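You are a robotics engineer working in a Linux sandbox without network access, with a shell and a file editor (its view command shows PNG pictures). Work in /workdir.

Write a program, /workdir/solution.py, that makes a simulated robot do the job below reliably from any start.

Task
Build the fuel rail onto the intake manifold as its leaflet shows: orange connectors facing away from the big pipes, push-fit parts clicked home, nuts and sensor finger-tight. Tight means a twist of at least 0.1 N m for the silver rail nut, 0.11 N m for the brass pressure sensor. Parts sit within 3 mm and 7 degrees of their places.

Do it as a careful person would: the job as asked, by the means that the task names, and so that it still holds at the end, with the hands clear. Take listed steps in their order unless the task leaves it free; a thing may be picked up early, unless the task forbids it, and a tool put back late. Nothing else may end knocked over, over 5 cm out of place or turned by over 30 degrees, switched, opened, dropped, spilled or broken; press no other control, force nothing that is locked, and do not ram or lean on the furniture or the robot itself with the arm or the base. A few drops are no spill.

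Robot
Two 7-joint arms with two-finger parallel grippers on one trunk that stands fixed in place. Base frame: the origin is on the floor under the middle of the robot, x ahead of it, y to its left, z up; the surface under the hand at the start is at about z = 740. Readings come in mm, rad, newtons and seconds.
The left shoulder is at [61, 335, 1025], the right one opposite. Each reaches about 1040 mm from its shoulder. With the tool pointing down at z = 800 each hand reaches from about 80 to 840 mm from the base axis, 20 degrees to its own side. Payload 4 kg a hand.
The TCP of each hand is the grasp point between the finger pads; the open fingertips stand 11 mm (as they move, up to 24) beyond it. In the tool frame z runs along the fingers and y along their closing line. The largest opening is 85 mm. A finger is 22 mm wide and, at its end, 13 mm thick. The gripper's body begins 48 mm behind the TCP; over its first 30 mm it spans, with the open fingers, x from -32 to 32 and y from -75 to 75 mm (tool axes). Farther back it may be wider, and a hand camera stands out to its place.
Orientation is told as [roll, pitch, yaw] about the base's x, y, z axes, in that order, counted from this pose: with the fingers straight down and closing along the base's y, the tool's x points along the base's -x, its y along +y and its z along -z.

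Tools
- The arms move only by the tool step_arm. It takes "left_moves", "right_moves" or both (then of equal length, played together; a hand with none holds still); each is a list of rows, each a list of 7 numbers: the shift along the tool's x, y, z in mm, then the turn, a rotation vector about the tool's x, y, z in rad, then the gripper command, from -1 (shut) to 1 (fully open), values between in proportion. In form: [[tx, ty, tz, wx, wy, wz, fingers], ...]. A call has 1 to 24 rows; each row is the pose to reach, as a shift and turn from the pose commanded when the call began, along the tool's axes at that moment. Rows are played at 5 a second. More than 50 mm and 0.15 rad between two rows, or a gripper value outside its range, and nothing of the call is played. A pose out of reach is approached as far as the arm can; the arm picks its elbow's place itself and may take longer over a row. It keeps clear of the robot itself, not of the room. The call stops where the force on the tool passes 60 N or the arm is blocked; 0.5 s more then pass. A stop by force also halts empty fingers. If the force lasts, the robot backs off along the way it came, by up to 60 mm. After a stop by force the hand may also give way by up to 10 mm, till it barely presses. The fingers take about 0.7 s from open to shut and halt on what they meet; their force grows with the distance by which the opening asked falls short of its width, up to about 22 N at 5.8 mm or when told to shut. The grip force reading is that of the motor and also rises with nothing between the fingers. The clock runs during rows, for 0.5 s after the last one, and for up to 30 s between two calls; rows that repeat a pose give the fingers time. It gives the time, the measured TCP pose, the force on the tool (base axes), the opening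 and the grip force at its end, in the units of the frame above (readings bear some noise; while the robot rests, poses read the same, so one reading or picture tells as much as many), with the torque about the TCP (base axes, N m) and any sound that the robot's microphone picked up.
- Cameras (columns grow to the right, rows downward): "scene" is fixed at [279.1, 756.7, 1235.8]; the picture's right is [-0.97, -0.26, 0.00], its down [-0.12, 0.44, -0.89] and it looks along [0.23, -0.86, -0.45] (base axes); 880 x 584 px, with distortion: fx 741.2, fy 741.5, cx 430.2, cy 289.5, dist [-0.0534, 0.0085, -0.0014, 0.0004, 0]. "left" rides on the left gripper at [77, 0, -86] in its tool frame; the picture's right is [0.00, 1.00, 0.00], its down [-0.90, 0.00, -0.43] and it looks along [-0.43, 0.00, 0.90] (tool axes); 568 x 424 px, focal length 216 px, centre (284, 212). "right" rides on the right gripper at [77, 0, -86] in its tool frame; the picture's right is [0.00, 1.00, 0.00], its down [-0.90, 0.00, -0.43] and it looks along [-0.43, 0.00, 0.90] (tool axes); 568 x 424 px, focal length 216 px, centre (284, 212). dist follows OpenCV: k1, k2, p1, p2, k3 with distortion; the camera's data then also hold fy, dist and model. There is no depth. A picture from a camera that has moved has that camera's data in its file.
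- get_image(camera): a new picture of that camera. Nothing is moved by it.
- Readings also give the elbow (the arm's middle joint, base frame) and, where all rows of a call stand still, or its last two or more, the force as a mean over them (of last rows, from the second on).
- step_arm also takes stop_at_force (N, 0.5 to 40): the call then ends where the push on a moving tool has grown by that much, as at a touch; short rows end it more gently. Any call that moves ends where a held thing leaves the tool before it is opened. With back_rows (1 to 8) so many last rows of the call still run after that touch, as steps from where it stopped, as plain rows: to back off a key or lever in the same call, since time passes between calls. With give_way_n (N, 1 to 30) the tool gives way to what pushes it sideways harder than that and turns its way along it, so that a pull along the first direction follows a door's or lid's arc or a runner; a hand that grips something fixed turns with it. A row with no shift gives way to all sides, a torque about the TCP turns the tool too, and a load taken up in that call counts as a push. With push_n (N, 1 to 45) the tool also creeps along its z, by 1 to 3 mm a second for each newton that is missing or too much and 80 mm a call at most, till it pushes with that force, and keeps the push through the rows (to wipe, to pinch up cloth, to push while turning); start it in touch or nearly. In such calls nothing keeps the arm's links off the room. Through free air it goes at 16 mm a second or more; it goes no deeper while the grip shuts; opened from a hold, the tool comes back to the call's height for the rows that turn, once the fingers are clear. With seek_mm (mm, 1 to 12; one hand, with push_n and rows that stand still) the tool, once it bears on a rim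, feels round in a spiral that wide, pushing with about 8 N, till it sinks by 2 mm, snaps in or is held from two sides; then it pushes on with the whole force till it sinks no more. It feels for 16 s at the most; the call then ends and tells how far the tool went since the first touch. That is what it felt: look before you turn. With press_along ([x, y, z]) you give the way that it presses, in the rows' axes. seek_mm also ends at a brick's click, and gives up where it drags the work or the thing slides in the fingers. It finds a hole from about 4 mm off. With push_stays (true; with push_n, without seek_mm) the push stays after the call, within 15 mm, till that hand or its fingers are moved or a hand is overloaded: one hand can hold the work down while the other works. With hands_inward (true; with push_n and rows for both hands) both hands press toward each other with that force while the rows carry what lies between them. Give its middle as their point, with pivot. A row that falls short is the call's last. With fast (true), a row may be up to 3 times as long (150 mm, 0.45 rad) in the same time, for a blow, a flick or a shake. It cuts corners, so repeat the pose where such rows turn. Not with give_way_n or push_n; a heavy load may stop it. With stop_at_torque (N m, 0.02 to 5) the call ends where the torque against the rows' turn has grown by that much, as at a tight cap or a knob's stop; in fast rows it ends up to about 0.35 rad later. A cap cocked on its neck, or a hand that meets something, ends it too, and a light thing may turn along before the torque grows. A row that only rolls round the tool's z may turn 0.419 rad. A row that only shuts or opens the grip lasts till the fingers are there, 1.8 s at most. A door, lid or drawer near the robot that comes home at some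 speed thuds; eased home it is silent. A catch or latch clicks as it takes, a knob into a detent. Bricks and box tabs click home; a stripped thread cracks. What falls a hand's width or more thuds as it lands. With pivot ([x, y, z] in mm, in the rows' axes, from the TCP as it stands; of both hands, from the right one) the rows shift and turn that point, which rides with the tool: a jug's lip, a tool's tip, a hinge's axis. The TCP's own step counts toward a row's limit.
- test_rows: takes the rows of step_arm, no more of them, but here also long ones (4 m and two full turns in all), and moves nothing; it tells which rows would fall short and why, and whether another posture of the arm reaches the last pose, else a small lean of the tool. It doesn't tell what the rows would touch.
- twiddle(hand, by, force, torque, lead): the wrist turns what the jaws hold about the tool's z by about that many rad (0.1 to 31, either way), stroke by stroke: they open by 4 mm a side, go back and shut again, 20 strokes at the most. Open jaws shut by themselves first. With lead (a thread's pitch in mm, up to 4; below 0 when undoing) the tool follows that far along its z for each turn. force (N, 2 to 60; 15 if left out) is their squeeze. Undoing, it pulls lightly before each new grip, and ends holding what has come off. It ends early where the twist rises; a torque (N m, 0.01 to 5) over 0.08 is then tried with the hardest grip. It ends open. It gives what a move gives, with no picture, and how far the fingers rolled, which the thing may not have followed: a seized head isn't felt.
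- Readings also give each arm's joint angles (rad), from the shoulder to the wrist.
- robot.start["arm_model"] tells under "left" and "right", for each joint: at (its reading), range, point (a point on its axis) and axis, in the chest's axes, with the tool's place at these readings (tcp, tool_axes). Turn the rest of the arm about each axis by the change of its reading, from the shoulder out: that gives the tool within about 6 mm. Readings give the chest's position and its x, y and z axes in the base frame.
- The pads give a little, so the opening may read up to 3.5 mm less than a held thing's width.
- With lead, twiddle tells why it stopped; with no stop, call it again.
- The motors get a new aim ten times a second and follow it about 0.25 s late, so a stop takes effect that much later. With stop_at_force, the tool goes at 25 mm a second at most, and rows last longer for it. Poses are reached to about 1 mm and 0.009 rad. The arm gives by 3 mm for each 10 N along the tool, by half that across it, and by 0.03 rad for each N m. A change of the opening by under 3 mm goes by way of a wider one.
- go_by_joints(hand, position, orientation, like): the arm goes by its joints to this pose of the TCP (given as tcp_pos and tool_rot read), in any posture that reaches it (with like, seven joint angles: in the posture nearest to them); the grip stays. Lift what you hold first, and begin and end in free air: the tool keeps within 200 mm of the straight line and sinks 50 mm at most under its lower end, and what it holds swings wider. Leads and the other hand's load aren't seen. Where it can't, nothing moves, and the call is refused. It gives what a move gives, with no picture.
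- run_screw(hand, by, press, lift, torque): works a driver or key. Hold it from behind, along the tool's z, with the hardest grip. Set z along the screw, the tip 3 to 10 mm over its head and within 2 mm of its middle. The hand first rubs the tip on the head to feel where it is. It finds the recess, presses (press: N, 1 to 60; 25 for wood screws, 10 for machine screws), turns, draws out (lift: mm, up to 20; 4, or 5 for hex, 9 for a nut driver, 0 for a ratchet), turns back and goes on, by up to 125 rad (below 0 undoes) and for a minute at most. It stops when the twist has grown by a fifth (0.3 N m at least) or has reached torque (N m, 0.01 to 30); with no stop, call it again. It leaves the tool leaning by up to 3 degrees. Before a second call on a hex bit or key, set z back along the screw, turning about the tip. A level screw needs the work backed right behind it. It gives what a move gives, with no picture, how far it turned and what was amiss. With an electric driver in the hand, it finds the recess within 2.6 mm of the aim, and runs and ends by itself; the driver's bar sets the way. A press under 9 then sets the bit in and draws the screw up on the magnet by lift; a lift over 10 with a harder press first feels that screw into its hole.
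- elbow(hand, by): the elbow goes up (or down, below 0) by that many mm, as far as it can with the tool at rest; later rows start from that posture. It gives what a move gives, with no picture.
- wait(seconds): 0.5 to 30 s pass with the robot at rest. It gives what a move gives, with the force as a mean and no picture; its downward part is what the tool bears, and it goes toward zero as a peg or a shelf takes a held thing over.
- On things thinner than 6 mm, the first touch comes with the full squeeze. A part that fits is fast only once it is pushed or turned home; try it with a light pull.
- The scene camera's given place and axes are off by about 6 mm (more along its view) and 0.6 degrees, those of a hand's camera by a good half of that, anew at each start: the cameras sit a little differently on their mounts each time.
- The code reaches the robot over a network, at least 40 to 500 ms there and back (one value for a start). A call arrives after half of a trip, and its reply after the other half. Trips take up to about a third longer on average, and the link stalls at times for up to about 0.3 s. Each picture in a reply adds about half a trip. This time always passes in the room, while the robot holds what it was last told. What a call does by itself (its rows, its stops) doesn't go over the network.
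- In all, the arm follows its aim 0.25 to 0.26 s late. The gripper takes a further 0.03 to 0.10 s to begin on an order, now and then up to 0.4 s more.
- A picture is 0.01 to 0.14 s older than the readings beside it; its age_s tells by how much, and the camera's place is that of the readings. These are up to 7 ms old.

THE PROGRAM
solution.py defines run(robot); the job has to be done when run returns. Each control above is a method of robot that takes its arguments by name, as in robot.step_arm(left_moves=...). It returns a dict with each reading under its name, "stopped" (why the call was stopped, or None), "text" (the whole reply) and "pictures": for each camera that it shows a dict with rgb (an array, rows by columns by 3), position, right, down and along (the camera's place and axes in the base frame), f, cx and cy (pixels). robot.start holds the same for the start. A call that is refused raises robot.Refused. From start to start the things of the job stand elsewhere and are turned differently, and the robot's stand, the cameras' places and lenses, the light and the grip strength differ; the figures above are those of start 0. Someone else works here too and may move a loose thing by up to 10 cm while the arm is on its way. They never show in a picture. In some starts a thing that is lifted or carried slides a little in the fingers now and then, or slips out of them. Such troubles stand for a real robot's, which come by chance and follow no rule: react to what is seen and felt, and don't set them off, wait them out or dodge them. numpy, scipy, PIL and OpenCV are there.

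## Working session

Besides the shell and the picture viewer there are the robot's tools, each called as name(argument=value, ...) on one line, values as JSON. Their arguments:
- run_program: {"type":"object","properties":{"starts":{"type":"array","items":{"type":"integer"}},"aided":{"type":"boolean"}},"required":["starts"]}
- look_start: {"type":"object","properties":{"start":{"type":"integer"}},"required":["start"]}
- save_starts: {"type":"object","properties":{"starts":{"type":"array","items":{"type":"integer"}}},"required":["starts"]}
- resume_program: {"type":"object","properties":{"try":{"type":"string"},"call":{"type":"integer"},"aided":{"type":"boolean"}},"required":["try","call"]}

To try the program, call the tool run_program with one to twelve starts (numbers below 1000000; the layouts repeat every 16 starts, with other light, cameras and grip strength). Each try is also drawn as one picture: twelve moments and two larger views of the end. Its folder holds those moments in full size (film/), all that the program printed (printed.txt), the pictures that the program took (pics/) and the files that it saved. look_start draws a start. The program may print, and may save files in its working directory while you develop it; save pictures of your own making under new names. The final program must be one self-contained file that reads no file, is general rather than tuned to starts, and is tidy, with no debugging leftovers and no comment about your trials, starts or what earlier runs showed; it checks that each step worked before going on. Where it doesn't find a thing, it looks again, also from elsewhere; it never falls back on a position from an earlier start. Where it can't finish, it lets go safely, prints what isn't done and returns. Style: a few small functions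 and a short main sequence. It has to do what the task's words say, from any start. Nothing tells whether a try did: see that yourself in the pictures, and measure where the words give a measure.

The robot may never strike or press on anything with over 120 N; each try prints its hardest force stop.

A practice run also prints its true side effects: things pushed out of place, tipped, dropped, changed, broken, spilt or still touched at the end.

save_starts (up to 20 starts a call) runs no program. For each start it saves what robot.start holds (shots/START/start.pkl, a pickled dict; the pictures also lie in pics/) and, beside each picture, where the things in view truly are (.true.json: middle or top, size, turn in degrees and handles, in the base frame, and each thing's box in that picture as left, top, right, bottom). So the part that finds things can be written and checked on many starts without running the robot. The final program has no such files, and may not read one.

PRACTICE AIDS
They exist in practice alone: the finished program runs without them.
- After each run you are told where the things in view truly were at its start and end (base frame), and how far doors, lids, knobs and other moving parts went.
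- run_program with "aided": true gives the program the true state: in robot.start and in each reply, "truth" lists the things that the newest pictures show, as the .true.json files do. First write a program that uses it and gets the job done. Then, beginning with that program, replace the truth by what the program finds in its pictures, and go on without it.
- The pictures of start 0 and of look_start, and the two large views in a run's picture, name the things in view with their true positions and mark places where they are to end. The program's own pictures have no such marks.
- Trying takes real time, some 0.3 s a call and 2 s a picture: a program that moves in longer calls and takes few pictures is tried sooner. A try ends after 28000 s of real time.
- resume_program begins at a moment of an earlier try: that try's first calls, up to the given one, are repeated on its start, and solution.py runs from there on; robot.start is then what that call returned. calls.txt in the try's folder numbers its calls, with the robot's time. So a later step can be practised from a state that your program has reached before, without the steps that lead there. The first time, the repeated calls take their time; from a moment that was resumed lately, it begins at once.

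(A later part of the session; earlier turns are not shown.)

```bash
cd /workdir; cat sm.sh; for s in 0 1 2 3 5 6; do echo "=== $s"; grep -aE "CYCLE|DROPPED|LANDED|MISSED|FALSE|NOWAY|WANTED|CRASH|TROUBLE|rail search" runs/029_start$s/log.txt | cut -c1-170; done
```

```text
#!/bin/bash
# sm.sh RUN_startN: the story of a try
sed -E "s/^  (#[0-9]+) .*'heard': '([^']*)'.*/HEARD \1 \2/" runs/$1/log.txt | grep -E "^(TROUBLE|PRESS|  press|HEARD|CHECK|  tight|ASIDE|  push|TAKE|EXAMINE|SURVEY|UNWIND|CYCLE|DROPPED|MISSED|FALSE|NOWAY|LANDED|WANTED|CRASH)" | cut -c1-${2:-130}
=== 0
rail search 0.71
CYCLE injector [-84.0 54.1 8.0] tilt 89.2 yaw 151.3 7 
DROPPED [371.4 89.1 817.9] tilt 180.0 yaw 88.4
TROUBLE let fall on purpose
rail search 0.739
LANDED injector [-78.0 70.5 8.5] tilt 89.6 yaw -156.1 roll 78
WANTED {}
CYCLE grommet [0.3 254.3 0.2] tilt 0.0 yaw 101.0 18 
DROPPED [523.3 144.2 807.8] tilt 179.9 yaw -19.6
TROUBLE let fall on purpose
rail search 0.731
LANDED grommet [89.0 143.1 27.3] tilt 21.0 yaw 134.6 roll -5
WANTED {}
CYCLE grommet [89.0 143.1 27.3] tilt 21.0 yaw 134.6 13 hard
DROPPED [521.9 144.8 807.8] tilt 180.0 yaw -25.6
TROUBLE let fall on purpose
rail search 0.676
MISSED grommet [522.0, 144.0, 768.0] 0 [87.0, 144.0, 28.0]
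FALSE grommet [431.3 -322.5 739.5] tilt 0.0 yaw 148.2
LANDED grommet [-4.3 -322.8 0.0] tilt 0.0 yaw 148.1 roll -0
WANTED {}
CYCLE nut [76.3 -218.1 0.3] tilt 0.0 yaw -0.1 2 
DROPPED [511.4 -217.6 862.4] tilt 179.8 yaw -55.0
TROUBLE let fall on purpose
rail search 0.686
MISSED grommet [522.0, 144.0, 768.0] 0 [87.0, 144.0, 28.0]
FALSE grommet [431.3 -322.7 739.5] tilt 0.0 yaw 157.0
WANTED {}
CYCLE rail [189.9 2.3 33.9] tilt 0.1 yaw -90.0 13 
DROPPED [523.8 2.2 884.1] tilt 179.9 yaw -89.5
TROUBLE let fall on purpose
rail search 0.706
MISSED grommet [523.0, 144.0, 769.0] 1 [88.0, 144.0, 29.0]
FALSE grommet [431.2 -322.7 739.5] tilt 0.0 yaw -42.7
LANDED rail [91.7 -0.2 55.9] tilt 14.3 yaw -89.5 roll 14
WANTED {}
CYCLE rail [91.7 -0.2 55.9] tilt 14.3 yaw -89.5 0 
DROPPED [522.9 2.4 863.0] tilt 164.9 yaw 90.5
TROUBLE let fall on purpose
rail search 0.299
MISSED rail [544.0, 1.0, 839.0] 17 [109.0, 1.0, 99.0]
MISSED grommet [523.0, 144.0, 768.0] 0 [88.0, 144.0, 28.0]
FALSE grommet [428.2 -384.4 739.7] tilt 0.0 yaw -176.0
LANDED grommet [-7.4 -384.7 0.2] tilt 0.0 yaw -176.1 roll -0
WANTED {'rail': 1}
CYCLE spacer [-73.5 -83.0 0.2] tilt 0.1 yaw 68.5 18 
DROPPED [540.7 78.9 924.2] tilt 180.0 yaw -34.1
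TROUBLE let fall on purpose
rail search 0.313
MISSED rail [544.0, 1.0, 839.0] 17 [109.0, 1.0, 99.0]
MISSED grommet [523.0, 144.0, 768.0] 0 [88.0, 144.0, 28.0]
FALSE grommet [360.4 -406.6 745.0] tilt 40.6 yaw 54.8
LANDED spacer [54.0 56.4 8.7] tilt 90.0 yaw -77.1 roll 0
LANDED grommet [-75.3 -406.8 5.5] tilt 40.6 yaw 54.7 roll -9
WANTED {'rail': 1}
CYCLE spacer [54.0 56.4 8.7] tilt 90.0 yaw -77.1 9 hard
TROUBLE no spacer lies where one was seen
rail search 0.327
MISSED rail [527.0, -41.0, 805.0] 17 [92.0, -41.0, 65.0]
MISSED grommet [477.0, 97.0, 769.0] 1 [42.0, 97.0, 29.0]
FALSE grommet [428.6 -384.4 739.6] tilt 0.0 yaw -93.7
LANDED spacer [32.6 11.0 8.8] tilt 90.0 yaw 102.4 roll 0
LANDED grommet [-7.1 -384.7 0.1] tilt 0.0 yaw -93.8 roll -0
WANTED {'rail': 1}
CYCLE spacer [32.6 11.0 8.8] tilt 90.0 yaw 102.4 0 hard
NOWAY spacer [32.6 11.0 8.8] tilt 90.0 yaw 102.4
CYCLE nut [75.3 -217.9 0.2] tilt 0.0 yaw -0.1 16 
TROUBLE the fingers met something beside the nut
rail search 0.687
MISSED grommet [478.0, 91.0, 769.0] 0 [43.0, 91.0, 29.0]
FALSE grommet [431.8 -321.6 739.4] tilt 0.0 yaw 158.9
LANDED rail [68.8 -52.2 55.9] tilt 16.3 yaw -80.7 roll 16
LANDED grommet [-3.8 -322.0 -0.1] tilt 0.0 yaw 158.8 roll 0
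LANDED nut [60.9 -220.8 -0.0] tilt 0.0 yaw -0.1 roll -0
WANTED {}
CYCLE nut [60.9 -220.8 -0.0] tilt 0.0 yaw -0.1 14 hard
DROPPED [540.2 -144.6 902.8] tilt 174.7 yaw 21.6
TROUBLE let fall on purpose
rail search 0.686
MISSED grommet [478.0, 91.0, 769.0] 1 [43.0, 91.0, 29.0]
FALSE grommet [431.2 -380.9 739.6] tilt 0.0 yaw -166.8
LANDED grommet [-4.5 -381.2 0.1] tilt 0.0 yaw -166.9 roll 0
WANTED {'nut': 1}
CYCLE grommet [-3.8 -204.6 -0.1] tilt 0.0 yaw 175.3 20 
NOWAY grommet [-3.8 -204.6 -0.1] tilt 0.0 yaw 175.3
CYCLE rail [68.8 -52.1 56.0] tilt 16.4 yaw -80.7 18 
DROPPED [501.3 -51.3 883.6] tilt 178.5 yaw -80.6
TROUBLE let fall on purpose
rail search 0.252
MISSED rail [522.0, -49.0, 843.0] 20 [87.0, -49.0, 103.0]
MISSED grommet [478.0, 90.0, 768.0] 0 [43.0, 90.0, 28.0]
FALSE grommet [431.3 -322.1 739.6] tilt 0.0 yaw 148.6
LANDED grommet [-4.2 -322.4 0.1] tilt 0.0 yaw 148.6 roll -0
WANTED {'rail': 1, 'nut': 1}
CYCLE damper [-67.3 143.8 1.0] tilt 0.0 yaw -3.3 19 
TROUBLE the right hand did not get through: stopped in row 5 (right hand): the held thing left the tool; the commanded pose is now the measured one
rail search 0.26
MISSED rail [522.0, -49.0, 843.0] 20 [87.0, -49.0, 103.0]
MISSED grommet [478.0, 90.0, 768.0] 0 [43.0, 90.0, 28.0]
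LANDED damper [-62.2 156.0 13.4] tilt 80.1 yaw 151.7 roll 0
WANTED {'grommet': 1, 'rail': 1, 'nut': 1}
CYCLE injector [271.6 44.4 8.1] tilt 88.8 yaw -21.5 9 
DROPPED [672.9 -0.4 851.8] tilt 178.5 yaw -167.5
TROUBLE let fall on purpose
rail search 0.268
MISSED rail [522.0, -49.0, 843.0] 20 [87.0, -49.0, 103.0]
MISSED grommet [478.0, 90.0, 768.0] 0 [43.0, 90.0, 28.0]
FALSE grommet [428.0 -384.1 739.6] tilt 0.0 yaw -178.6
LANDED injector [222.0 46.2 8.3] tilt 89.3 yaw 19.5 roll 64
LANDED grommet [-7.6 -384.5 0.1] tilt 0.0 yaw -178.6 roll -0
WANTED {'rail': 1, 'nut': 1}
CYCLE injector [222.0 46.2 8.3] tilt 89.3 yaw 19.5 7 hard
DROPPED [615.0 -6.3 858.8] tilt 171.2 yaw 19.9
TROUBLE let fall on purpose
rail search 0.262
MISSED rail [522.0, -49.0, 843.0] 20 [87.0, -49.0, 103.0]
MISSED grommet [478.0, 90.0, 768.0] 0 [43.0, 90.0, 28.0]
LANDED injector [172.5 42.9 4.1] tilt 68.4 yaw -4.3 roll 62
WANTED {'grommet': 1, 'rail': 1, 'nut': 1}
=== 1
rail search 0.651
CYCLE grommet [96.6 -210.4 -0.3] tilt 0.0 yaw 173.1 25 
DROPPED [456.5 104.4 808.7] tilt 179.9 yaw -27.2
TROUBLE let fall on purpose
rail search 0.715
MISSED grommet [455.0, 105.0, 768.0] 0 [70.0, -44.0, 27.0]
LANDED grommet [70.9 -47.0 27.1] tilt 0.0 yaw 0.1 roll 0
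WANTED {}
CYCLE grommet [70.9 -47.0 27.1] tilt 0.0 yaw 0.1 5 hard
TROUBLE no grommet lies where one was seen
rail search 0.602
MISSED grommet [455.0, 105.0, 768.0] 0 [70.0, -44.0, 27.0]
FALSE grommet [381.0 -230.7 740.6] tilt 0.0 yaw 105.6
LANDED grommet [-3.3 -380.3 -0.0] tilt 0.0 yaw 105.7 roll -0
WANTED {}
CYCLE rail [190.0 3.3 33.3] tilt 0.1 yaw -89.9 3 
DROPPED [575.3 154.1 901.3] tilt 179.8 yaw -90.1
TROUBLE let fall on purpose
rail search 0.683
MISSED grommet [455.0, 105.0, 768.0] 0 [70.0, -44.0, 27.0]
LANDED rail [175.8 1.7 33.4] tilt 5.1 yaw -80.6 roll 3
LANDED grommet [70.7 -46.9 27.0] tilt 0.0 yaw 0.1 roll 0
WANTED {}
CYCLE grommet [70.7 -46.9 27.0] tilt 0.0 yaw 0.1 19 hard
TROUBLE no grommet lies where one was seen
rail search 0.425
MISSED grommet [455.0, 105.0, 768.0] 0 [70.0, -44.0, 27.0]
FALSE grommet [569.8 -123.0 740.6] tilt 0.0 yaw 0.0
LANDED grommet [185.2 -272.1 0.0] tilt 0.0 yaw 0.1 roll -0
WANTED {}
CYCLE grommet [185.2 -272.1 0.0] tilt 0.0 yaw 0.1 19 hard
NOWAY grommet [185.2 -272.1 0.0] tilt 0.0 yaw 0.1
CYCLE rail [172.9 2.1 27.2] tilt 5.2 yaw -82.0 18 
TROUBLE no rail lies where one was seen
rail search 0.681
MISSED grommet [455.0, 105.0, 768.0] 0 [70.0, -44.0, 27.0]
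LANDED grommet [70.6 -46.9 27.0] tilt 0.0 yaw 0.1 roll 0
WANTED {}
CYCLE grommet [70.6 -46.9 27.0] tilt 0.0 yaw 0.1 15 hard
TROUBLE no grommet lies where one was seen
rail search 0.645
MISSED grommet [455.0, 105.0, 768.0] 0 [70.0, -44.0, 27.0]
FALSE grommet [380.7 -231.9 740.6] tilt 0.0 yaw -178.7
LANDED grommet [-3.7 -381.4 0.1] tilt 0.0 yaw -178.5 roll 0
WANTED {}
CYCLE nut [58.2 -208.5 0.0] tilt 0.0 yaw -140.4 15 
DROPPED [490.0 56.5 902.3] tilt 179.8 yaw 41.2
TROUBLE let fall on purpose
rail search 0.696
MISSED grommet [455.0, 105.0, 768.0] 0 [70.0, -44.0, 27.0]
MISSED nut [490.0, 56.0, 863.0] 0 [105.0, -93.0, 122.0]
LANDED grommet [70.8 -45.4 27.1] tilt 0.0 yaw 171.9 roll 0
WANTED {'nut': 1}
CYCLE grommet [70.8 -45.4 27.1] tilt 0.0 yaw 171.9 17 hard
TROUBLE no grommet lies where one was seen
rail search 0.476
MISSED grommet [455.0, 105.0, 768.0] 0 [70.0, -44.0, 27.0]
MISSED nut [490.0, 56.0, 863.0] 0 [105.0, -93.0, 122.0]
WANTED {'grommet': 1, 'nut': 1}
CYCLE injector [-47.2 119.4 8.6] tilt 90.4 yaw -92.0 9 
DROPPED [353.6 248.3 833.9] tilt 179.7 yaw 7.2
TROUBLE let fall on purpose
rail search 0.708
MISSED grommet [455.0, 105.0, 768.0] 0 [70.0, -44.0, 27.0]
MISSED nut [490.0, 56.0, 863.0] 0 [105.0, -93.0, 122.0]
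FALSE grommet [569.7 -123.3 740.6] tilt 0.0 yaw 129.4
LANDED injector [0.3 99.0 40.9] tilt 119.4 yaw -42.0 roll 145
LANDED grommet [185.0 -272.4 -0.0] tilt 0.0 yaw 129.5 roll 0
LANDED nut [-116.6 -356.1 7.5] tilt 65.4 yaw -171.1 roll 8
WANTED {}
CYCLE injector [0.3 99.0 40.9] tilt 119.4 yaw -42.0 10 hard
NOWAY injector [0.3 99.0 40.9] tilt 119.4 yaw -42.0
CYCLE injector [-20.8 212.1 7.2] tilt 89.3 yaw 162.0 1 
DROPPED [362.1 385.9 839.3] tilt 177.2 yaw 97.4
TROUBLE let fall on purpose
rail search 0.664
MISSED grommet [455.0, 105.0, 768.0] 0 [70.0, -44.0, 27.0]
MISSED nut [490.0, 56.0, 863.0] 0 [105.0, -93.0, 122.0]
LANDED injector [-30.8 200.8 7.7] tilt 89.6 yaw 174.8 roll 82
LANDED sensor [-93.2 243.9 9.8] tilt 89.4 yaw -161.4 roll 8
LANDED grommet [70.7 -47.0 27.1] tilt 0.0 yaw 0.1 roll 0
WANTED {'nut': 1}
CYCLE grommet [70.7 -47.0 27.1] tilt 0.0 yaw 0.1 23 hard
TROUBLE no grommet lies where one was seen
rail search 0.426
MISSED grommet [455.0, 105.0, 768.0] 0 [70.0, -44.0, 27.0]
MISSED nut [490.0, 56.0, 863.0] 0 [105.0, -93.0, 122.0]
FALSE grommet [572.0 -120.5 745.6] tilt 35.5 yaw -130.6
LANDED nut [-116.5 -352.4 7.7] tilt 64.4 yaw -171.0 roll 6
LANDED grommet [187.4 -269.5 5.1] tilt 35.5 yaw -130.5 roll 1
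WANTED {}
CYCLE spacer [-86.6 204.7 -0.1] tilt 0.1 yaw 0.2 9 
DROPPED [346.1 348.5 926.2] tilt 169.6 yaw 99.6
TROUBLE let fall on purpose
rail search 0.43
MISSED grommet [455.0, 105.0, 768.0] 0 [70.0, -44.0, 27.0]
MISSED nut [490.0, 56.0, 863.0] 0 [105.0, -93.0, 122.0]
FALSE grommet [570.1 -123.0 740.5] tilt 0.0 yaw 130.9
LANDED spacer [-111.7 165.4 8.5] tilt 90.0 yaw -154.8 roll 0
WANTED {}
CYCLE cap [-11.4 -150.5 0.3] tilt 0.0 yaw 7.0 21 
DROPPED [457.1 304.4 914.5] tilt 179.8 yaw -9.8
TROUBLE let fall on purpose
rail search 0.708
MISSED grommet [455.0, 105.0, 768.0] 0 [70.0, -44.0, 27.0]
MISSED nut [490.0, 56.0, 863.0] 0 [105.0, -93.0, 122.0]
LANDED cap [35.3 167.4 7.0] tilt 86.0 yaw -68.3 roll 0
LANDED grommet [70.7 -46.8 27.0] tilt 0.0 yaw 0.1 roll 0
WANTED {'nut': 1}
CYCLE cap [35.3 167.4 7.0] tilt 86.0 yaw -68.3 23 hard
DROPPED [325.1 128.4 779.3] tilt 173.7 yaw -45.3
TROUBLE let fall on purpose
rail search 0.467
MISSED grommet [455.0, 105.0, 768.0] 0 [70.0, -44.0, 27.0]
MISSED nut [490.0, 57.0, 863.0] 0 [105.0, -92.0, 122.0]
LANDED cap [-54.5 -15.5 6.9] tilt 85.9 yaw -131.8 roll -0
WANTED {'nut': 1}
CYCLE injector [19.2 83.3 5.0] tilt 5.4 yaw -160.3 10 
DROPPED [430.7 123.2 857.8] tilt 180.0 yaw -35.3
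TROUBLE let fall on purpose
rail search 0.7
MISSED grommet [455.0, 104.0, 768.0] 0 [70.0, -45.0, 27.0]
MISSED nut [490.0, 57.0, 863.0] 0 [105.0, -92.0, 122.0]
LANDED injector [103.3 4.8 11.6] tilt 81.5 yaw 111.0 roll -79
WANTED {'nut': 1}
CYCLE injector [103.3 4.8 11.6] tilt 81.5 yaw 111.0 16 hard
DROPPED [399.1 293.9 843.9] tilt 173.1 yaw 50.8
TROUBLE let fall on purpose
rail search 0.697
MISSED grommet [455.0, 104.0, 768.0] 0 [70.0, -45.0, 27.0]
MISSED nut [490.0, 57.0, 863.0] 0 [105.0, -92.0, 122.0]
LANDED injector [42.7 69.4 7.2] tilt 89.0 yaw -148.5 roll 57
LANDED nut [-116.5 -355.3 7.5] tilt 65.4 yaw -169.7 roll 9
WANTED {}
=== 2
rail search 0.689
CYCLE grommet [-99.5 76.6 0.2] tilt 0.0 yaw 0.1 22 
DROPPED [461.0 -144.6 807.5] tilt 179.8 yaw 15.4
TROUBLE let fall on purpose
rail search 0.661
MISSED grommet [460.0, -145.0, 768.0] 0 [75.0, -145.0, 29.0]
WANTED {'grommet': 1}
CYCLE rail [251.4 33.7 21.3] tilt 0.3 yaw 99.0 22 
DROPPED [566.6 19.1 951.9] tilt 180.0 yaw 25.9
TROUBLE let fall on purpose
rail search 0.165
MISSED rail [546.0, 18.0, 810.0] 88 [161.0, 19.0, 71.0]
MISSED grommet [460.0, -145.0, 768.0] 0 [75.0, -145.0, 29.0]
FALSE grommet [571.6 -268.3 745.2] tilt 45.8 yaw -128.2
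LANDED grommet [187.3 -267.7 6.2] tilt 45.8 yaw -128.1 roll -4
WANTED {'rail': 1}
CYCLE grommet [187.3 -267.7 6.2] tilt 45.8 yaw -128.1 8 hard
NOWAY grommet [187.3 -267.7 6.2] tilt 45.8 yaw -128.1
CYCLE nut [-122.9 -126.8 0.7] tilt 0.0 yaw 131.3 16 
DROPPED [413.7 -26.2 904.6] tilt 180.0 yaw -49.3
TROUBLE let fall on purpose
rail search 0.2
MISSED rail [546.0, 18.0, 810.0] 88 [161.0, 19.0, 71.0]
MISSED grommet [460.0, -145.0, 768.0] 0 [75.0, -145.0, 29.0]
FALSE grommet [569.3 -273.1 739.0] tilt 0.0 yaw -0.0
WANTED {'rail': 1, 'nut': 1}
CYCLE nut [-60.7 -168.0 0.4] tilt 0.0 yaw -12.7 1 
DROPPED [324.4 -168.0 817.0] tilt 179.9 yaw -8.7
TROUBLE let fall on purpose
rail search 0.197
MISSED rail [546.0, 18.0, 810.0] 88 [161.0, 19.0, 71.0]
MISSED grommet [460.0, -145.0, 768.0] 0 [75.0, -145.0, 29.0]
LANDED grommet [75.6 -143.9 27.8] tilt 0.0 yaw -71.1 roll 0
WANTED {'rail': 1, 'nut': 1}
CYCLE grommet [75.6 -143.9 27.8] tilt 0.0 yaw -71.1 24 hard
TROUBLE no grommet lies where one was seen
rail search 0.243
MISSED rail [546.0, 18.0, 810.0] 88 [161.0, 19.0, 71.0]
MISSED grommet [460.0, -145.0, 768.0] 0 [75.0, -145.0, 29.0]
FALSE grommet [569.3 -273.0 739.0] tilt 0.0 yaw 124.2
LANDED grommet [184.9 -272.3 -0.0] tilt 0.0 yaw 124.3 roll 0
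WANTED {'rail': 1, 'nut': 1}
CYCLE injector [-55.9 273.8 9.2] tilt 90.0 yaw 37.3 4 
DROPPED [350.3 245.9 821.1] tilt 172.7 yaw -53.5
TROUBLE let fall on purpose
rail search 0.209
MISSED rail [546.0, 18.0, 810.0] 88 [161.0, 19.0, 71.0]
MISSED grommet [460.0, -145.0, 768.0] 0 [75.0, -145.0, 29.0]
FALSE grommet [569.9 -272.3 741.2] tilt 14.1 yaw -114.2
LANDED injector [-18.7 304.4 8.4] tilt 89.4 yaw 79.5 roll 43
WANTED {'rail': 1, 'nut': 1}
CYCLE injector [29.2 218.5 9.3] tilt 90.5 yaw -12.3 11 
DROPPED [361.2 157.1 811.6] tilt 180.0 yaw -6.5
TROUBLE let fall on purpose
rail search 0.235
MISSED rail [546.0, 18.0, 810.0] 88 [161.0, 19.0, 71.0]
MISSED grommet [460.0, -145.0, 768.0] 0 [75.0, -145.0, 29.0]
FALSE grommet [569.8 -272.1 741.2] tilt 14.2 yaw -112.2
LANDED injector [-39.1 120.6 9.0] tilt 89.9 yaw -156.9 roll 87
LANDED spacer [-60.5 141.2 9.3] tilt 90.0 yaw 167.1 roll 0
WANTED {'rail': 1, 'nut': 1}
CYCLE injector [49.1 184.1 8.6] tilt 89.4 yaw 157.4 13 
DROPPED [384.6 159.2 825.1] tilt 180.0 yaw -92.2
TROUBLE let fall on purpose
rail search 0.21
MISSED rail [546.0, 18.0, 810.0] 88 [161.0, 19.0, 71.0]
MISSED grommet [460.0, -145.0, 768.0] 0 [75.0, -145.0, 29.0]
LANDED injector [39.7 135.3 8.3] tilt 89.5 yaw -163.1 roll 70
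LANDED grommet [75.6 -143.9 27.7] tilt 0.0 yaw 38.7 roll -0
WANTED {'rail': 1, 'nut': 1}
CYCLE injector [39.7 135.3 8.3] tilt 89.5 yaw -163.1 11 hard
DROPPED [313.7 72.6 783.9] tilt 178.3 yaw -90.0
TROUBLE let fall on purpose
rail search 0.188
MISSED rail [546.0, 18.0, 810.0] 88 [161.0, 19.0, 71.0]
MISSED grommet [460.0, -145.0, 768.0] 0 [75.0, -145.0, 29.0]
LANDED injector [-37.6 10.8 8.3] tilt 89.0 yaw 113.1 roll 19
WANTED {'rail': 1, 'nut': 1}
CYCLE nut [-57.5 -169.8 0.3] tilt 0.0 yaw -59.7 24 
< truncated lines 340-388 >
...aw 87.8 25 
DROPPED [312.9 -106.0 776.4] tilt 179.7 yaw 90.0
TROUBLE let fall on purpose
rail search 0.2
MISSED rail [546.0, 18.0, 810.0] 88 [161.0, 19.0, 71.0]
MISSED grommet [460.0, -145.0, 768.0] 0 [75.0, -145.0, 29.0]
MISSED nut [495.0, 95.0, 863.0] 0 [110.0, 95.0, 124.0]
LANDED injector [-72.2 -178.3 7.8] tilt 89.0 yaw -112.2 roll 24
LANDED nut [-117.4 -179.8 8.0] tilt 65.4 yaw 174.7 roll -5
WANTED {'rail': 1, 'nut': 1}
=== 3
rail search 0.728
CYCLE grommet [-120.2 253.5 0.2] tilt 0.0 yaw 70.3 4 
DROPPED [424.5 353.7 812.4] tilt 180.0 yaw -1.6
TROUBLE let fall on purpose
rail search 0.691
LANDED injector [-34.6 141.6 8.1] tilt 88.8 yaw -41.7 roll 52
LANDED grommet [-74.8 254.7 0.4] tilt 0.0 yaw -0.1 roll 0
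WANTED {}
CYCLE rail [239.1 35.7 21.4] tilt 0.2 yaw 91.8 15 
DROPPED [687.2 128.3 942.8] tilt 178.6 yaw 55.2
TROUBLE let fall on purpose
rail search 0.622
LANDED rail [222.9 30.7 13.4] tilt 100.6 yaw 78.0 roll 101
WANTED {}
CYCLE rail [222.9 30.7 13.4] tilt 100.6 yaw 78.0 None 
NOWAY rail [222.9 30.7 13.4] tilt 100.6 yaw 78.0
CYCLE injector [-93.8 -88.1 8.0] tilt 88.9 yaw 131.9 17 
DROPPED [454.2 118.9 825.6] tilt 180.0 yaw -100.1
TROUBLE let fall on purpose
rail search 0.564
LANDED injector [-58.2 -18.3 8.0] tilt 89.3 yaw -168.9 roll 68
LANDED injector [-36.1 152.7 8.5] tilt 89.7 yaw -10.5 roll 81
WANTED {}
CYCLE injector [-58.2 -18.3 8.0] tilt 89.3 yaw -168.9 24 
DROPPED [473.2 52.0 821.7] tilt 180.0 yaw -52.4
TROUBLE let fall on purpose
rail search 0.598
LANDED injector [-47.0 -38.1 8.2] tilt 89.0 yaw 11.1 roll 69
WANTED {}
CYCLE injector [-36.6 152.6 7.9] tilt 88.8 yaw -30.8 21 
DROPPED [401.7 249.5 798.3] tilt 179.5 yaw 143.8
TROUBLE let fall on purpose
rail search 0.558
LANDED injector [-114.1 120.4 8.0] tilt 89.3 yaw 121.9 roll 76
WANTED {}
CYCLE cap [-84.0 -124.9 0.5] tilt 0.0 yaw -161.2 8 
DROPPED [462.6 17.8 841.4] tilt 180.0 yaw -0.9
TROUBLE let fall on purpose
rail search 0.525
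LANDED cap [-13.1 -131.9 6.6] tilt 85.9 yaw -123.1 roll 0
WANTED {}
CYCLE injector [-85.1 95.8 9.1] tilt 89.6 yaw -101.1 16 
DROPPED [419.4 173.1 767.8] tilt 180.0 yaw 45.0
TROUBLE let fall on purpose
rail search 0.577
LANDED injector [-39.2 45.5 8.9] tilt 89.2 yaw -148.7 roll 76
WANTED {}
CYCLE cap [-23.5 -146.9 7.7] tilt 96.3 yaw -128.3 6 
DROPPED [415.5 -69.9 819.6] tilt 180.0 yaw -56.8
TROUBLE let fall on purpose
rail search 0.572
LANDED damper [-62.6 -167.5 0.7] tilt 0.0 yaw -0.0 roll 0
WANTED {}
CYCLE grommet [72.0 233.1 0.1] tilt 0.0 yaw 32.6 8 
DROPPED [555.0 299.3 836.0] tilt 179.9 yaw -66.1
TROUBLE let fall on purpose
rail search 0.569
MISSED grommet [511.0, 237.0, 749.0] 90 [27.0, 137.0, 10.0]
FALSE grommet [485.0 -294.6 739.3] tilt 0.0 yaw 173.9
LANDED grommet [-0.0 -394.6 0.1] tilt 0.0 yaw 173.9 roll 0
WANTED {}
CYCLE injector [-39.5 45.2 8.3] tilt 88.7 yaw -157.5 10 
DROPPED [448.7 169.6 821.2] tilt 179.9 yaw 134.7
TROUBLE let fall on purpose
rail search 0.615
MISSED grommet [511.0, 237.0, 749.0] 90 [27.0, 137.0, 10.0]
FALSE grommet [481.2 -222.2 739.1] tilt 0.0 yaw -22.8
LANDED injector [-32.1 31.4 8.3] tilt 89.0 yaw 42.4 roll -60
LANDED grommet [-94.3 20.1 7.7] tilt 65.7 yaw 140.8 roll -1
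LANDED grommet [-3.8 -322.1 -0.1] tilt 0.0 yaw -22.8 roll 0
WANTED {}
CYCLE grommet [-25.3 264.9 0.5] tilt 0.0 yaw -157.1 13 
DROPPED [555.1 246.6 808.4] tilt 179.9 yaw -10.5
TROUBLE let fall on purpose
rail search 0.572
MISSED grommet [511.0, 237.0, 749.0] 90 [27.0, 137.0, 10.0]
LANDED grommet [70.2 147.6 28.4] tilt 0.0 yaw 155.7 roll 0
WANTED {'grommet': 1}
CYCLE grommet [70.2 147.6 28.4] tilt 0.0 yaw 155.7 11 hard
TROUBLE no grommet lies where one was seen
rail search 0.589
MISSED grommet [511.0, 237.0, 749.0] 90 [27.0, 137.0, 10.0]
WANTED {'grommet': 1}
CYCLE injector [-32.0 31.6 8.7] tilt 89.5 yaw 71.8 23 
DROPPED [467.9 232.5 821.7] tilt 177.4 yaw 79.3
TROUBLE let fall on purpose
rail search 0.526
MISSED grommet [511.0, 237.0, 749.0] 90 [27.0, 137.0, 10.0]
FALSE grommet [669.1 -171.9 739.2] tilt 0.0 yaw -0.0
LANDED injector [-118.0 134.5 8.8] tilt 90.2 yaw -32.0 roll -91
LANDED grommet [184.2 -272.2 -0.0] tilt 0.0 yaw -0.1 roll 0
WANTED {}
CYCLE grommet [184.2 -272.2 -0.0] tilt 0.0 yaw -0.1 2 hard
NOWAY grommet [184.2 -272.2 -0.0] tilt 0.0 yaw -0.1
CYCLE injector [-118.0 134.5 8.8] tilt 90.2 yaw -32.0 6 
DROPPED [429.5 271.9 804.2] tilt 179.9 yaw -31.4
TROUBLE let fall on purpose
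rail search 0.571
MISSED grommet [511.0, 237.0, 749.0] 90 [27.0, 137.0, 10.0]
FALSE grommet [480.2 -281.3 739.5] tilt 0.0 yaw 5.2
LANDED injector [-64.0 124.9 9.5] tilt 89.9 yaw 150.9 roll 88
LANDED grommet [-4.8 -381.3 0.3] tilt 0.0 yaw 5.1 roll -0
WANTED {}
=== 5
rail search 0.661
CYCLE injector [-101.8 279.7 7.7] tilt 88.8 yaw 25.0 18 
DROPPED [387.8 244.8 820.7] tilt 180.0 yaw 5.9
TROUBLE let fall on purpose
rail search 0.721
LANDED injector [-13.0 254.5 7.3] tilt 88.8 yaw -100.9 roll 37
WANTED {}
CYCLE cap [277.2 -74.1 0.1] tilt 0.0 yaw -152.7 15 
TROUBLE the fingers did not shut on the cap
rail search 0.66
LANDED cap [275.9 11.8 -0.0] tilt 0.0 yaw 112.0 roll -0
WANTED {}
CYCLE cap [275.9 11.8 -0.0] tilt 0.0 yaw 112.0 4 hard
DROPPED [694.6 61.8 915.0] tilt 156.3 yaw -0.0
TROUBLE let fall on purpose
rail search 0.72
LANDED cap [262.3 49.9 18.1] tilt 180.0 yaw -149.1 roll -180
WANTED {}
CYCLE damper [-60.1 142.5 0.5] tilt 0.0 yaw 118.2 9 
DROPPED [459.3 135.6 876.4] tilt 180.0 yaw 50.0
TROUBLE let fall on purpose
rail search 0.686
LANDED damper [25.0 93.1 1.9] tilt 42.5 yaw 72.8 roll 2
WANTED {}
CYCLE damper [25.0 93.1 1.9] tilt 42.5 yaw 72.8 6 hard
NOWAY damper [25.0 93.1 1.9] tilt 42.5 yaw 72.8
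CYCLE spacer [-101.5 -172.3 -0.1] tilt 0.0 yaw 12.0 21 
DROPPED [517.9 106.7 925.6] tilt 180.0 yaw -25.1
TROUBLE let fall on purpose
rail search 0.687
LANDED spacer [33.7 53.3 -0.2] tilt 0.0 yaw 68.3 roll 0
WANTED {}
CYCLE spacer [33.7 53.3 -0.2] tilt 0.0 yaw 68.3 11 hard
DROPPED [539.4 148.7 920.5] tilt 180.0 yaw -19.4
TROUBLE let fall on purpose
rail search 0.725
LANDED spacer [105.6 98.5 64.5] tilt 0.0 yaw -173.5 roll -0
WANTED {}
CYCLE spacer [105.6 98.5 64.5] tilt 0.0 yaw -173.5 9 hard
DROPPED [539.8 148.8 920.5] tilt 179.9 yaw -26.2
TROUBLE let fall on purpose
rail search 0.655
WANTED {}
CYCLE grommet [-120.7 126.4 -0.4] tilt 0.0 yaw 0.0 25 
DROPPED [506.2 -91.5 806.6] tilt 179.9 yaw 24.3
TROUBLE let fall on purpose
rail search 0.688
MISSED grommet [506.0, -92.0, 768.0] 0 [71.0, -142.0, 28.0]
LANDED grommet [71.7 -141.4 26.9] tilt 0.0 yaw 0.0 roll -0
WANTED {}
CYCLE grommet [71.7 -141.4 26.9] tilt 0.0 yaw 0.0 24 hard
TROUBLE no grommet lies where one was seen
rail search 0.695
MISSED grommet [506.0, -92.0, 768.0] 0 [71.0, -142.0, 28.0]
WANTED {}
CYCLE rail [189.5 3.0 33.5] tilt 1.0 yaw -90.0 20 
DROPPED [506.1 54.4 883.4] tilt 179.7 yaw -90.0
TROUBLE let fall on purpose
rail search 0.257
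MISSED rail [525.0, 53.0, 842.0] 17 [90.0, 3.0, 102.0]
MISSED grommet [506.0, -92.0, 768.0] 0 [71.0, -142.0, 28.0]
WANTED {'rail': 1}
CYCLE grommet [-103.7 -15.2 -0.4] tilt 0.0 yaw -114.9 4 
DROPPED [396.1 34.6 813.4] tilt 180.0 yaw 51.6
TROUBLE let fall on purpose
rail search 0.256
MISSED rail [525.0, 53.0, 842.0] 17 [90.0, 3.0, 102.0]
MISSED grommet [506.0, -92.0, 768.0] 0 [71.0, -142.0, 28.0]
LANDED grommet [-86.6 1.6 8.4] tilt 90.0 yaw 152.0 roll -0
WANTED {'rail': 1}
CYCLE spacer [-54.6 81.4 -0.1] tilt 0.1 yaw 0.0 24 
DROPPED [540.2 -43.4 920.9] tilt 179.9 yaw -44.4
TROUBLE let fall on purpose
rail search 0.293
MISSED rail [525.0, 53.0, 842.0] 17 [90.0, 3.0, 102.0]
MISSED grommet [506.0, -92.0, 768.0] 0 [71.0, -142.0, 28.0]
MISSED spacer [538.0, -43.0, 872.0] 8 [103.0, -93.0, 132.0]
FALSE spacer [497.7 -63.5 751.0] tilt 78.0 yaw 15.6
LANDED spacer [62.3 -113.1 11.0] tilt 78.0 yaw 15.6 roll -1
WANTED {'rail': 1}
CYCLE spacer [62.3 -113.1 11.0] tilt 78.0 yaw 15.6 13 hard
NOWAY spacer [62.3 -113.1 11.0] tilt 78.0 yaw 15.6
CYCLE injector [198.9 222.9 8.7] tilt 90.0 yaw -122.2 19 
DROPPED [434.7 209.8 824.7] tilt 180.0 yaw -92.4
TROUBLE let fall on purpose
rail search 0.265
MISSED rail [525.0, 53.0, 842.0] 17 [90.0, 3.0, 102.0]
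MISSED grommet [506.0, -92.0, 768.0] 0 [71.0, -142.0, 28.0]
LANDED injector [-88.8 122.6 7.6] tilt 89.0 yaw -171.2 roll 75
LANDED spacer [120.2 -95.6 133.5] tilt 90.0 yaw 172.6 roll 0
WANTED {'rail': 1}
CYCLE spacer [120.2 -95.6 133.5] tilt 90.0 yaw 172.6 7 hard
TROUBLE no spacer lies where one was seen
rail search 0.262
MISSED rail [525.0, 53.0, 842.0] 17 [90.0, 3.0, 102.0]
MISSED grommet [506.0, -92.0, 768.0] 0 [71.0, -142.0, 28.0]
MISSED spacer [538.0, -43.0, 872.0] 9 [103.0, -93.0, 132.0]
FALSE spacer [526.4 -49.3 868.6] tilt 27.4 yaw 37.1
LANDED spacer [91.0 -98.8 128.5] tilt 27.4 yaw 37.1 roll 1
WANTED {'rail': 1}
CYCLE spacer [91.0 -98.8 128.5] tilt 27.4 yaw 37.1 23 hard
TROUBLE no spacer lies where one was seen
rail search 0.262
MISSED rail [525.0, 53.0, 842.0] 17 [90.0, 3.0, 102.0]
MISSED grommet [506.0, -92.0, 768.0] 0 [71.0, -142.0, 28.0]
MISSED spacer [538.0, -43.0, 872.0] 9 [103.0, -93.0, 132.0]
FALSE spacer [527.3 -47.4 869.4] tilt 32.1 yaw 28.0
WANTED {'rail': 1}
CYCLE injector [-88.9 122.6 7.5] tilt 89.2 yaw -169.6 22 
DROPPED [415.4 222.4 825.6] tilt 180.0 yaw -38.3
TROUBLE let fall on purpose
rail search 0.267
MISSED rail [525.0, 53.0, 842.0] 17 [90.0, 3.0, 102.0]
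MISSED grommet [506.0, -92.0, 768.0] 0 [71.0, -142.0, 28.0]
MISSED injector [411.0, 194.0, 751.0] 69 [-24.0, 144.0, 11.0]
LANDED spacer [122.4 -96.6 133.2] tilt 90.0 yaw 170.7 roll -0
WANTED {'injector': 1, 'rail': 1}
=== 6
rail search 0.608
CYCLE rail [189.9 2.4 34.1] tilt 0.4 yaw -90.0 16 
DROPPED [592.6 53.2 928.7] tilt 179.8 yaw -10.6
TROUBLE let fall on purpose
rail search 0.261
MISSED rail [573.0, 11.0, 820.0] 106 [138.0, -39.0, 81.0]
WANTED {'rail': 1}
CYCLE grommet [-112.8 9.0 0.5] tilt 0.0 yaw 0.0 19 
DROPPED [522.4 -74.5 909.6] tilt 179.8 yaw 3.4
TROUBLE let fall on purpose
rail search 0.515
MISSED grommet [588.0, 57.0, 749.0] 90 [153.0, 7.0, 10.0]
MISSED cap [708.0, -23.0, 749.0] 0 [273.0, -73.0, 10.0]
FALSE grommet [619.2 -224.1 738.7] tilt 0.0 yaw 136.3
LANDED rail [143.9 -31.8 64.6] tilt 104.8 yaw -21.4 roll 105
LANDED grommet [184.4 -274.1 -0.0] tilt 0.0 yaw 136.3 roll -0
WANTED {'cap': 1}
CYCLE rail [143.9 -31.8 64.6] tilt 104.8 yaw -21.4 None hard
TROUBLE no rail lies where one was seen
rail search 0.32
MISSED rail [573.0, 11.0, 820.0] 106 [138.0, -39.0, 81.0]
MISSED cap [708.0, -23.0, 749.0] 0 [273.0, -73.0, 10.0]
LANDED grommet [149.2 13.1 9.2] tilt 90.0 yaw -56.2 roll 0
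WANTED {'rail': 1, 'cap': 1}
CYCLE grommet [149.2 13.1 9.2] tilt 90.0 yaw -56.2 14 hard
TROUBLE no grommet lies where one was seen
rail search 0.493
MISSED grommet [588.0, 57.0, 749.0] 90 [153.0, 7.0, 10.0]
MISSED cap [708.0, -23.0, 749.0] 0 [273.0, -73.0, 10.0]
FALSE grommet [619.4 -223.4 738.8] tilt 0.0 yaw -0.0
LANDED rail [143.9 -31.7 64.4] tilt 108.9 yaw -21.4 roll 109
LANDED grommet [184.6 -273.3 0.0] tilt 0.0 yaw 0.0 roll -0
WANTED {'cap': 1}
CYCLE rail [143.9 -31.7 64.4] tilt 108.9 yaw -21.4 None hard
TROUBLE no rail lies where one was seen
rail search 0.254
MISSED rail [573.0, 11.0, 820.0] 106 [138.0, -39.0, 81.0]
LANDED cap [273.7 -73.7 0.1] tilt 0.0 yaw -134.8 roll -0
LANDED grommet [149.0 13.1 9.2] tilt 90.0 yaw -54.5 roll 1
WANTED {'rail': 1}
CYCLE cap [273.7 -73.7 0.1] tilt 0.0 yaw -134.8 6 hard
TROUBLE the left hand fell short
rail search 0.321
MISSED rail [586.0, 21.0, 793.0] 17 [151.0, -29.0, 54.0]
MISSED grommet [588.0, 57.0, 749.0] 90 [153.0, 7.0, 10.0]
FALSE grommet [619.1 -223.9 738.7] tilt 0.0 yaw 130.2
LANDED grommet [184.2 -273.9 -0.0] tilt 0.0 yaw 130.2 roll 0
WANTED {'rail': 1}
CYCLE grommet [184.2 -273.9 -0.0] tilt 0.0 yaw 130.2 8 hard
NOWAY grommet [184.2 -273.9 -0.0] tilt 0.0 yaw 130.2
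CYCLE injector [-78.1 114.2 8.8] tilt 89.7 yaw -30.7 5 
DROPPED [370.6 174.6 808.2] tilt 174.6 yaw 116.7
TROUBLE let fall on purpose
rail search 0.326
MISSED rail [586.0, 21.0, 793.0] 17 [151.0, -29.0, 54.0]
MISSED grommet [588.0, 57.0, 749.0] 90 [153.0, 7.0, 10.0]
FALSE grommet [619.0 -224.3 738.7] tilt 0.0 yaw 133.1
LANDED injector [-88.2 136.1 4.8] tilt 73.5 yaw 24.9 roll 58
WANTED {'rail': 1}
CYCLE injector [-116.5 245.6 9.5] tilt 90.0 yaw 66.9 9 
DROPPED [387.9 283.0 817.6] tilt 180.0 yaw -22.0
TROUBLE let fall on purpose
rail search 0.637
MISSED rail [586.0, 21.0, 793.0] 17 [151.0, -29.0, 54.0]
MISSED grommet [588.0, 57.0, 749.0] 90 [153.0, 7.0, 10.0]
FALSE rail [577.3 7.7 783.3] tilt 16.3 yaw -33.8
FALSE grommet [619.6 -224.4 738.7] tilt 0.0 yaw 134.4
LANDED rail [142.4 -42.2 44.6] tilt 16.3 yaw -33.8 roll 16
LANDED injector [-64.4 250.7 9.5] tilt 89.5 yaw 137.9 roll 63
WANTED {}
CYCLE grommet [57.1 -244.6 -0.5] tilt 0.0 yaw 0.0 3 
DROPPED [492.5 -194.1 864.0] tilt 180.0 yaw 6.0
TROUBLE let fall on purpose
rail search 0.344
MISSED rail [586.0, 21.0, 793.0] 17 [151.0, -29.0, 54.0]
LANDED grommet [148.8 12.7 9.1] tilt 87.7 yaw -30.6 roll 25
WANTED {'rail': 1}
CYCLE grommet [148.8 12.7 9.1] tilt 87.7 yaw -30.6 19 hard
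NOWAY grommet [157.4 1.1 8.6] tilt 90.0 yaw 125.1
CYCLE injector [-107.4 276.4 9.0] tilt 89.1 yaw 77.5 10 
DROPPED [360.3 208.1 815.4] tilt 177.7 yaw 40.4
TROUBLE let fall on purpose
rail search 0.626
MISSED rail [586.0, 21.0, 793.0] 17 [151.0, -29.0, 54.0]
MISSED grommet [588.0, 57.0, 749.0] 90 [153.0, 7.0, 10.0]
FALSE rail [577.3 7.8 783.4] tilt 16.1 yaw -33.8
FALSE grommet [618.7 -224.1 738.7] tilt 0.0 yaw 154.4
LANDED rail [142.4 -42.2 44.7] tilt 16.1 yaw -33.8 roll 16
LANDED injector [-124.4 187.8 9.0] tilt 89.2 yaw 163.6 roll 56
LANDED grommet [183.9 -274.1 -0.0] tilt 0.0 yaw 154.4 roll -0
WANTED {}
CYCLE injector [-83.9 72.0 9.3] tilt 89.5 yaw -117.0 7 
DROPPED [365.1 137.1 807.1] tilt 180.0 yaw 168.5
TROUBLE let fall on purpose
rail search 0.692
MISSED rail [586.0, 21.0, 793.0] 17 [151.0, -29.0, 54.0]
FALSE rail [577.1 7.6 783.0] tilt 16.1 yaw -33.7
LANDED injector [-77.9 137.2 8.8] tilt 89.1 yaw -11.1 roll 57
LANDED injector [-24.3 50.0 8.6] tilt 88.9 yaw -155.8 roll 66
LANDED grommet [149.0 13.3 9.0] tilt 90.0 yaw -57.8 roll 0
WANTED {}
CYCLE injector [-24.3 50.0 8.6] tilt 88.9 yaw -155.8 3 hard
DROPPED [386.6 93.9 798.6] tilt 178.8 yaw -0.0
TROUBLE let fall on purpose
rail search 0.686
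MISSED rail [586.0, 21.0, 793.0] 17 [151.0, -29.0, 54.0]
FALSE rail [577.0 7.7 783.5] tilt 16.1 yaw -33.8
LANDED injector [-39.8 17.4 8.1] tilt 88.5 yaw -0.0 roll -88
WANTED {}
CYCLE spacer [-82.7 -183.5 0.2] tilt 0.1 yaw 15.9 14 
DROPPED [448.3 -23.8 925.8] tilt 180.0 yaw -36.3
TROUBLE let fall on purpose
rail search 0.711
MISSED rail [586.0, 21.0, 793.0] 17 [151.0, -29.0, 54.0]
FALSE rail [577.2 7.7 783.3] tilt 16.1 yaw -33.8
LANDED spacer [-25.4 -155.9 8.6] tilt 90.0 yaw -26.1 roll 0
WANTED {}
CYCLE injector [-64.6 250.4 9.5] tilt 89.7 yaw 124.8 11 
DROPPED [421.7 227.6 821.7] tilt 180.0 yaw 54.8
TROUBLE let fall on purpose
rail search 0.694
MISSED rail [586.0, 21.0, 793.0] 17 [151.0, -29.0, 54.0]
FALSE rail [577.1 7.7 783.3] tilt 16.3 yaw -33.8
LANDED injector [-69.4 202.4 9.5] tilt 90.0 yaw 129.9 roll 90
WANTED {}
```

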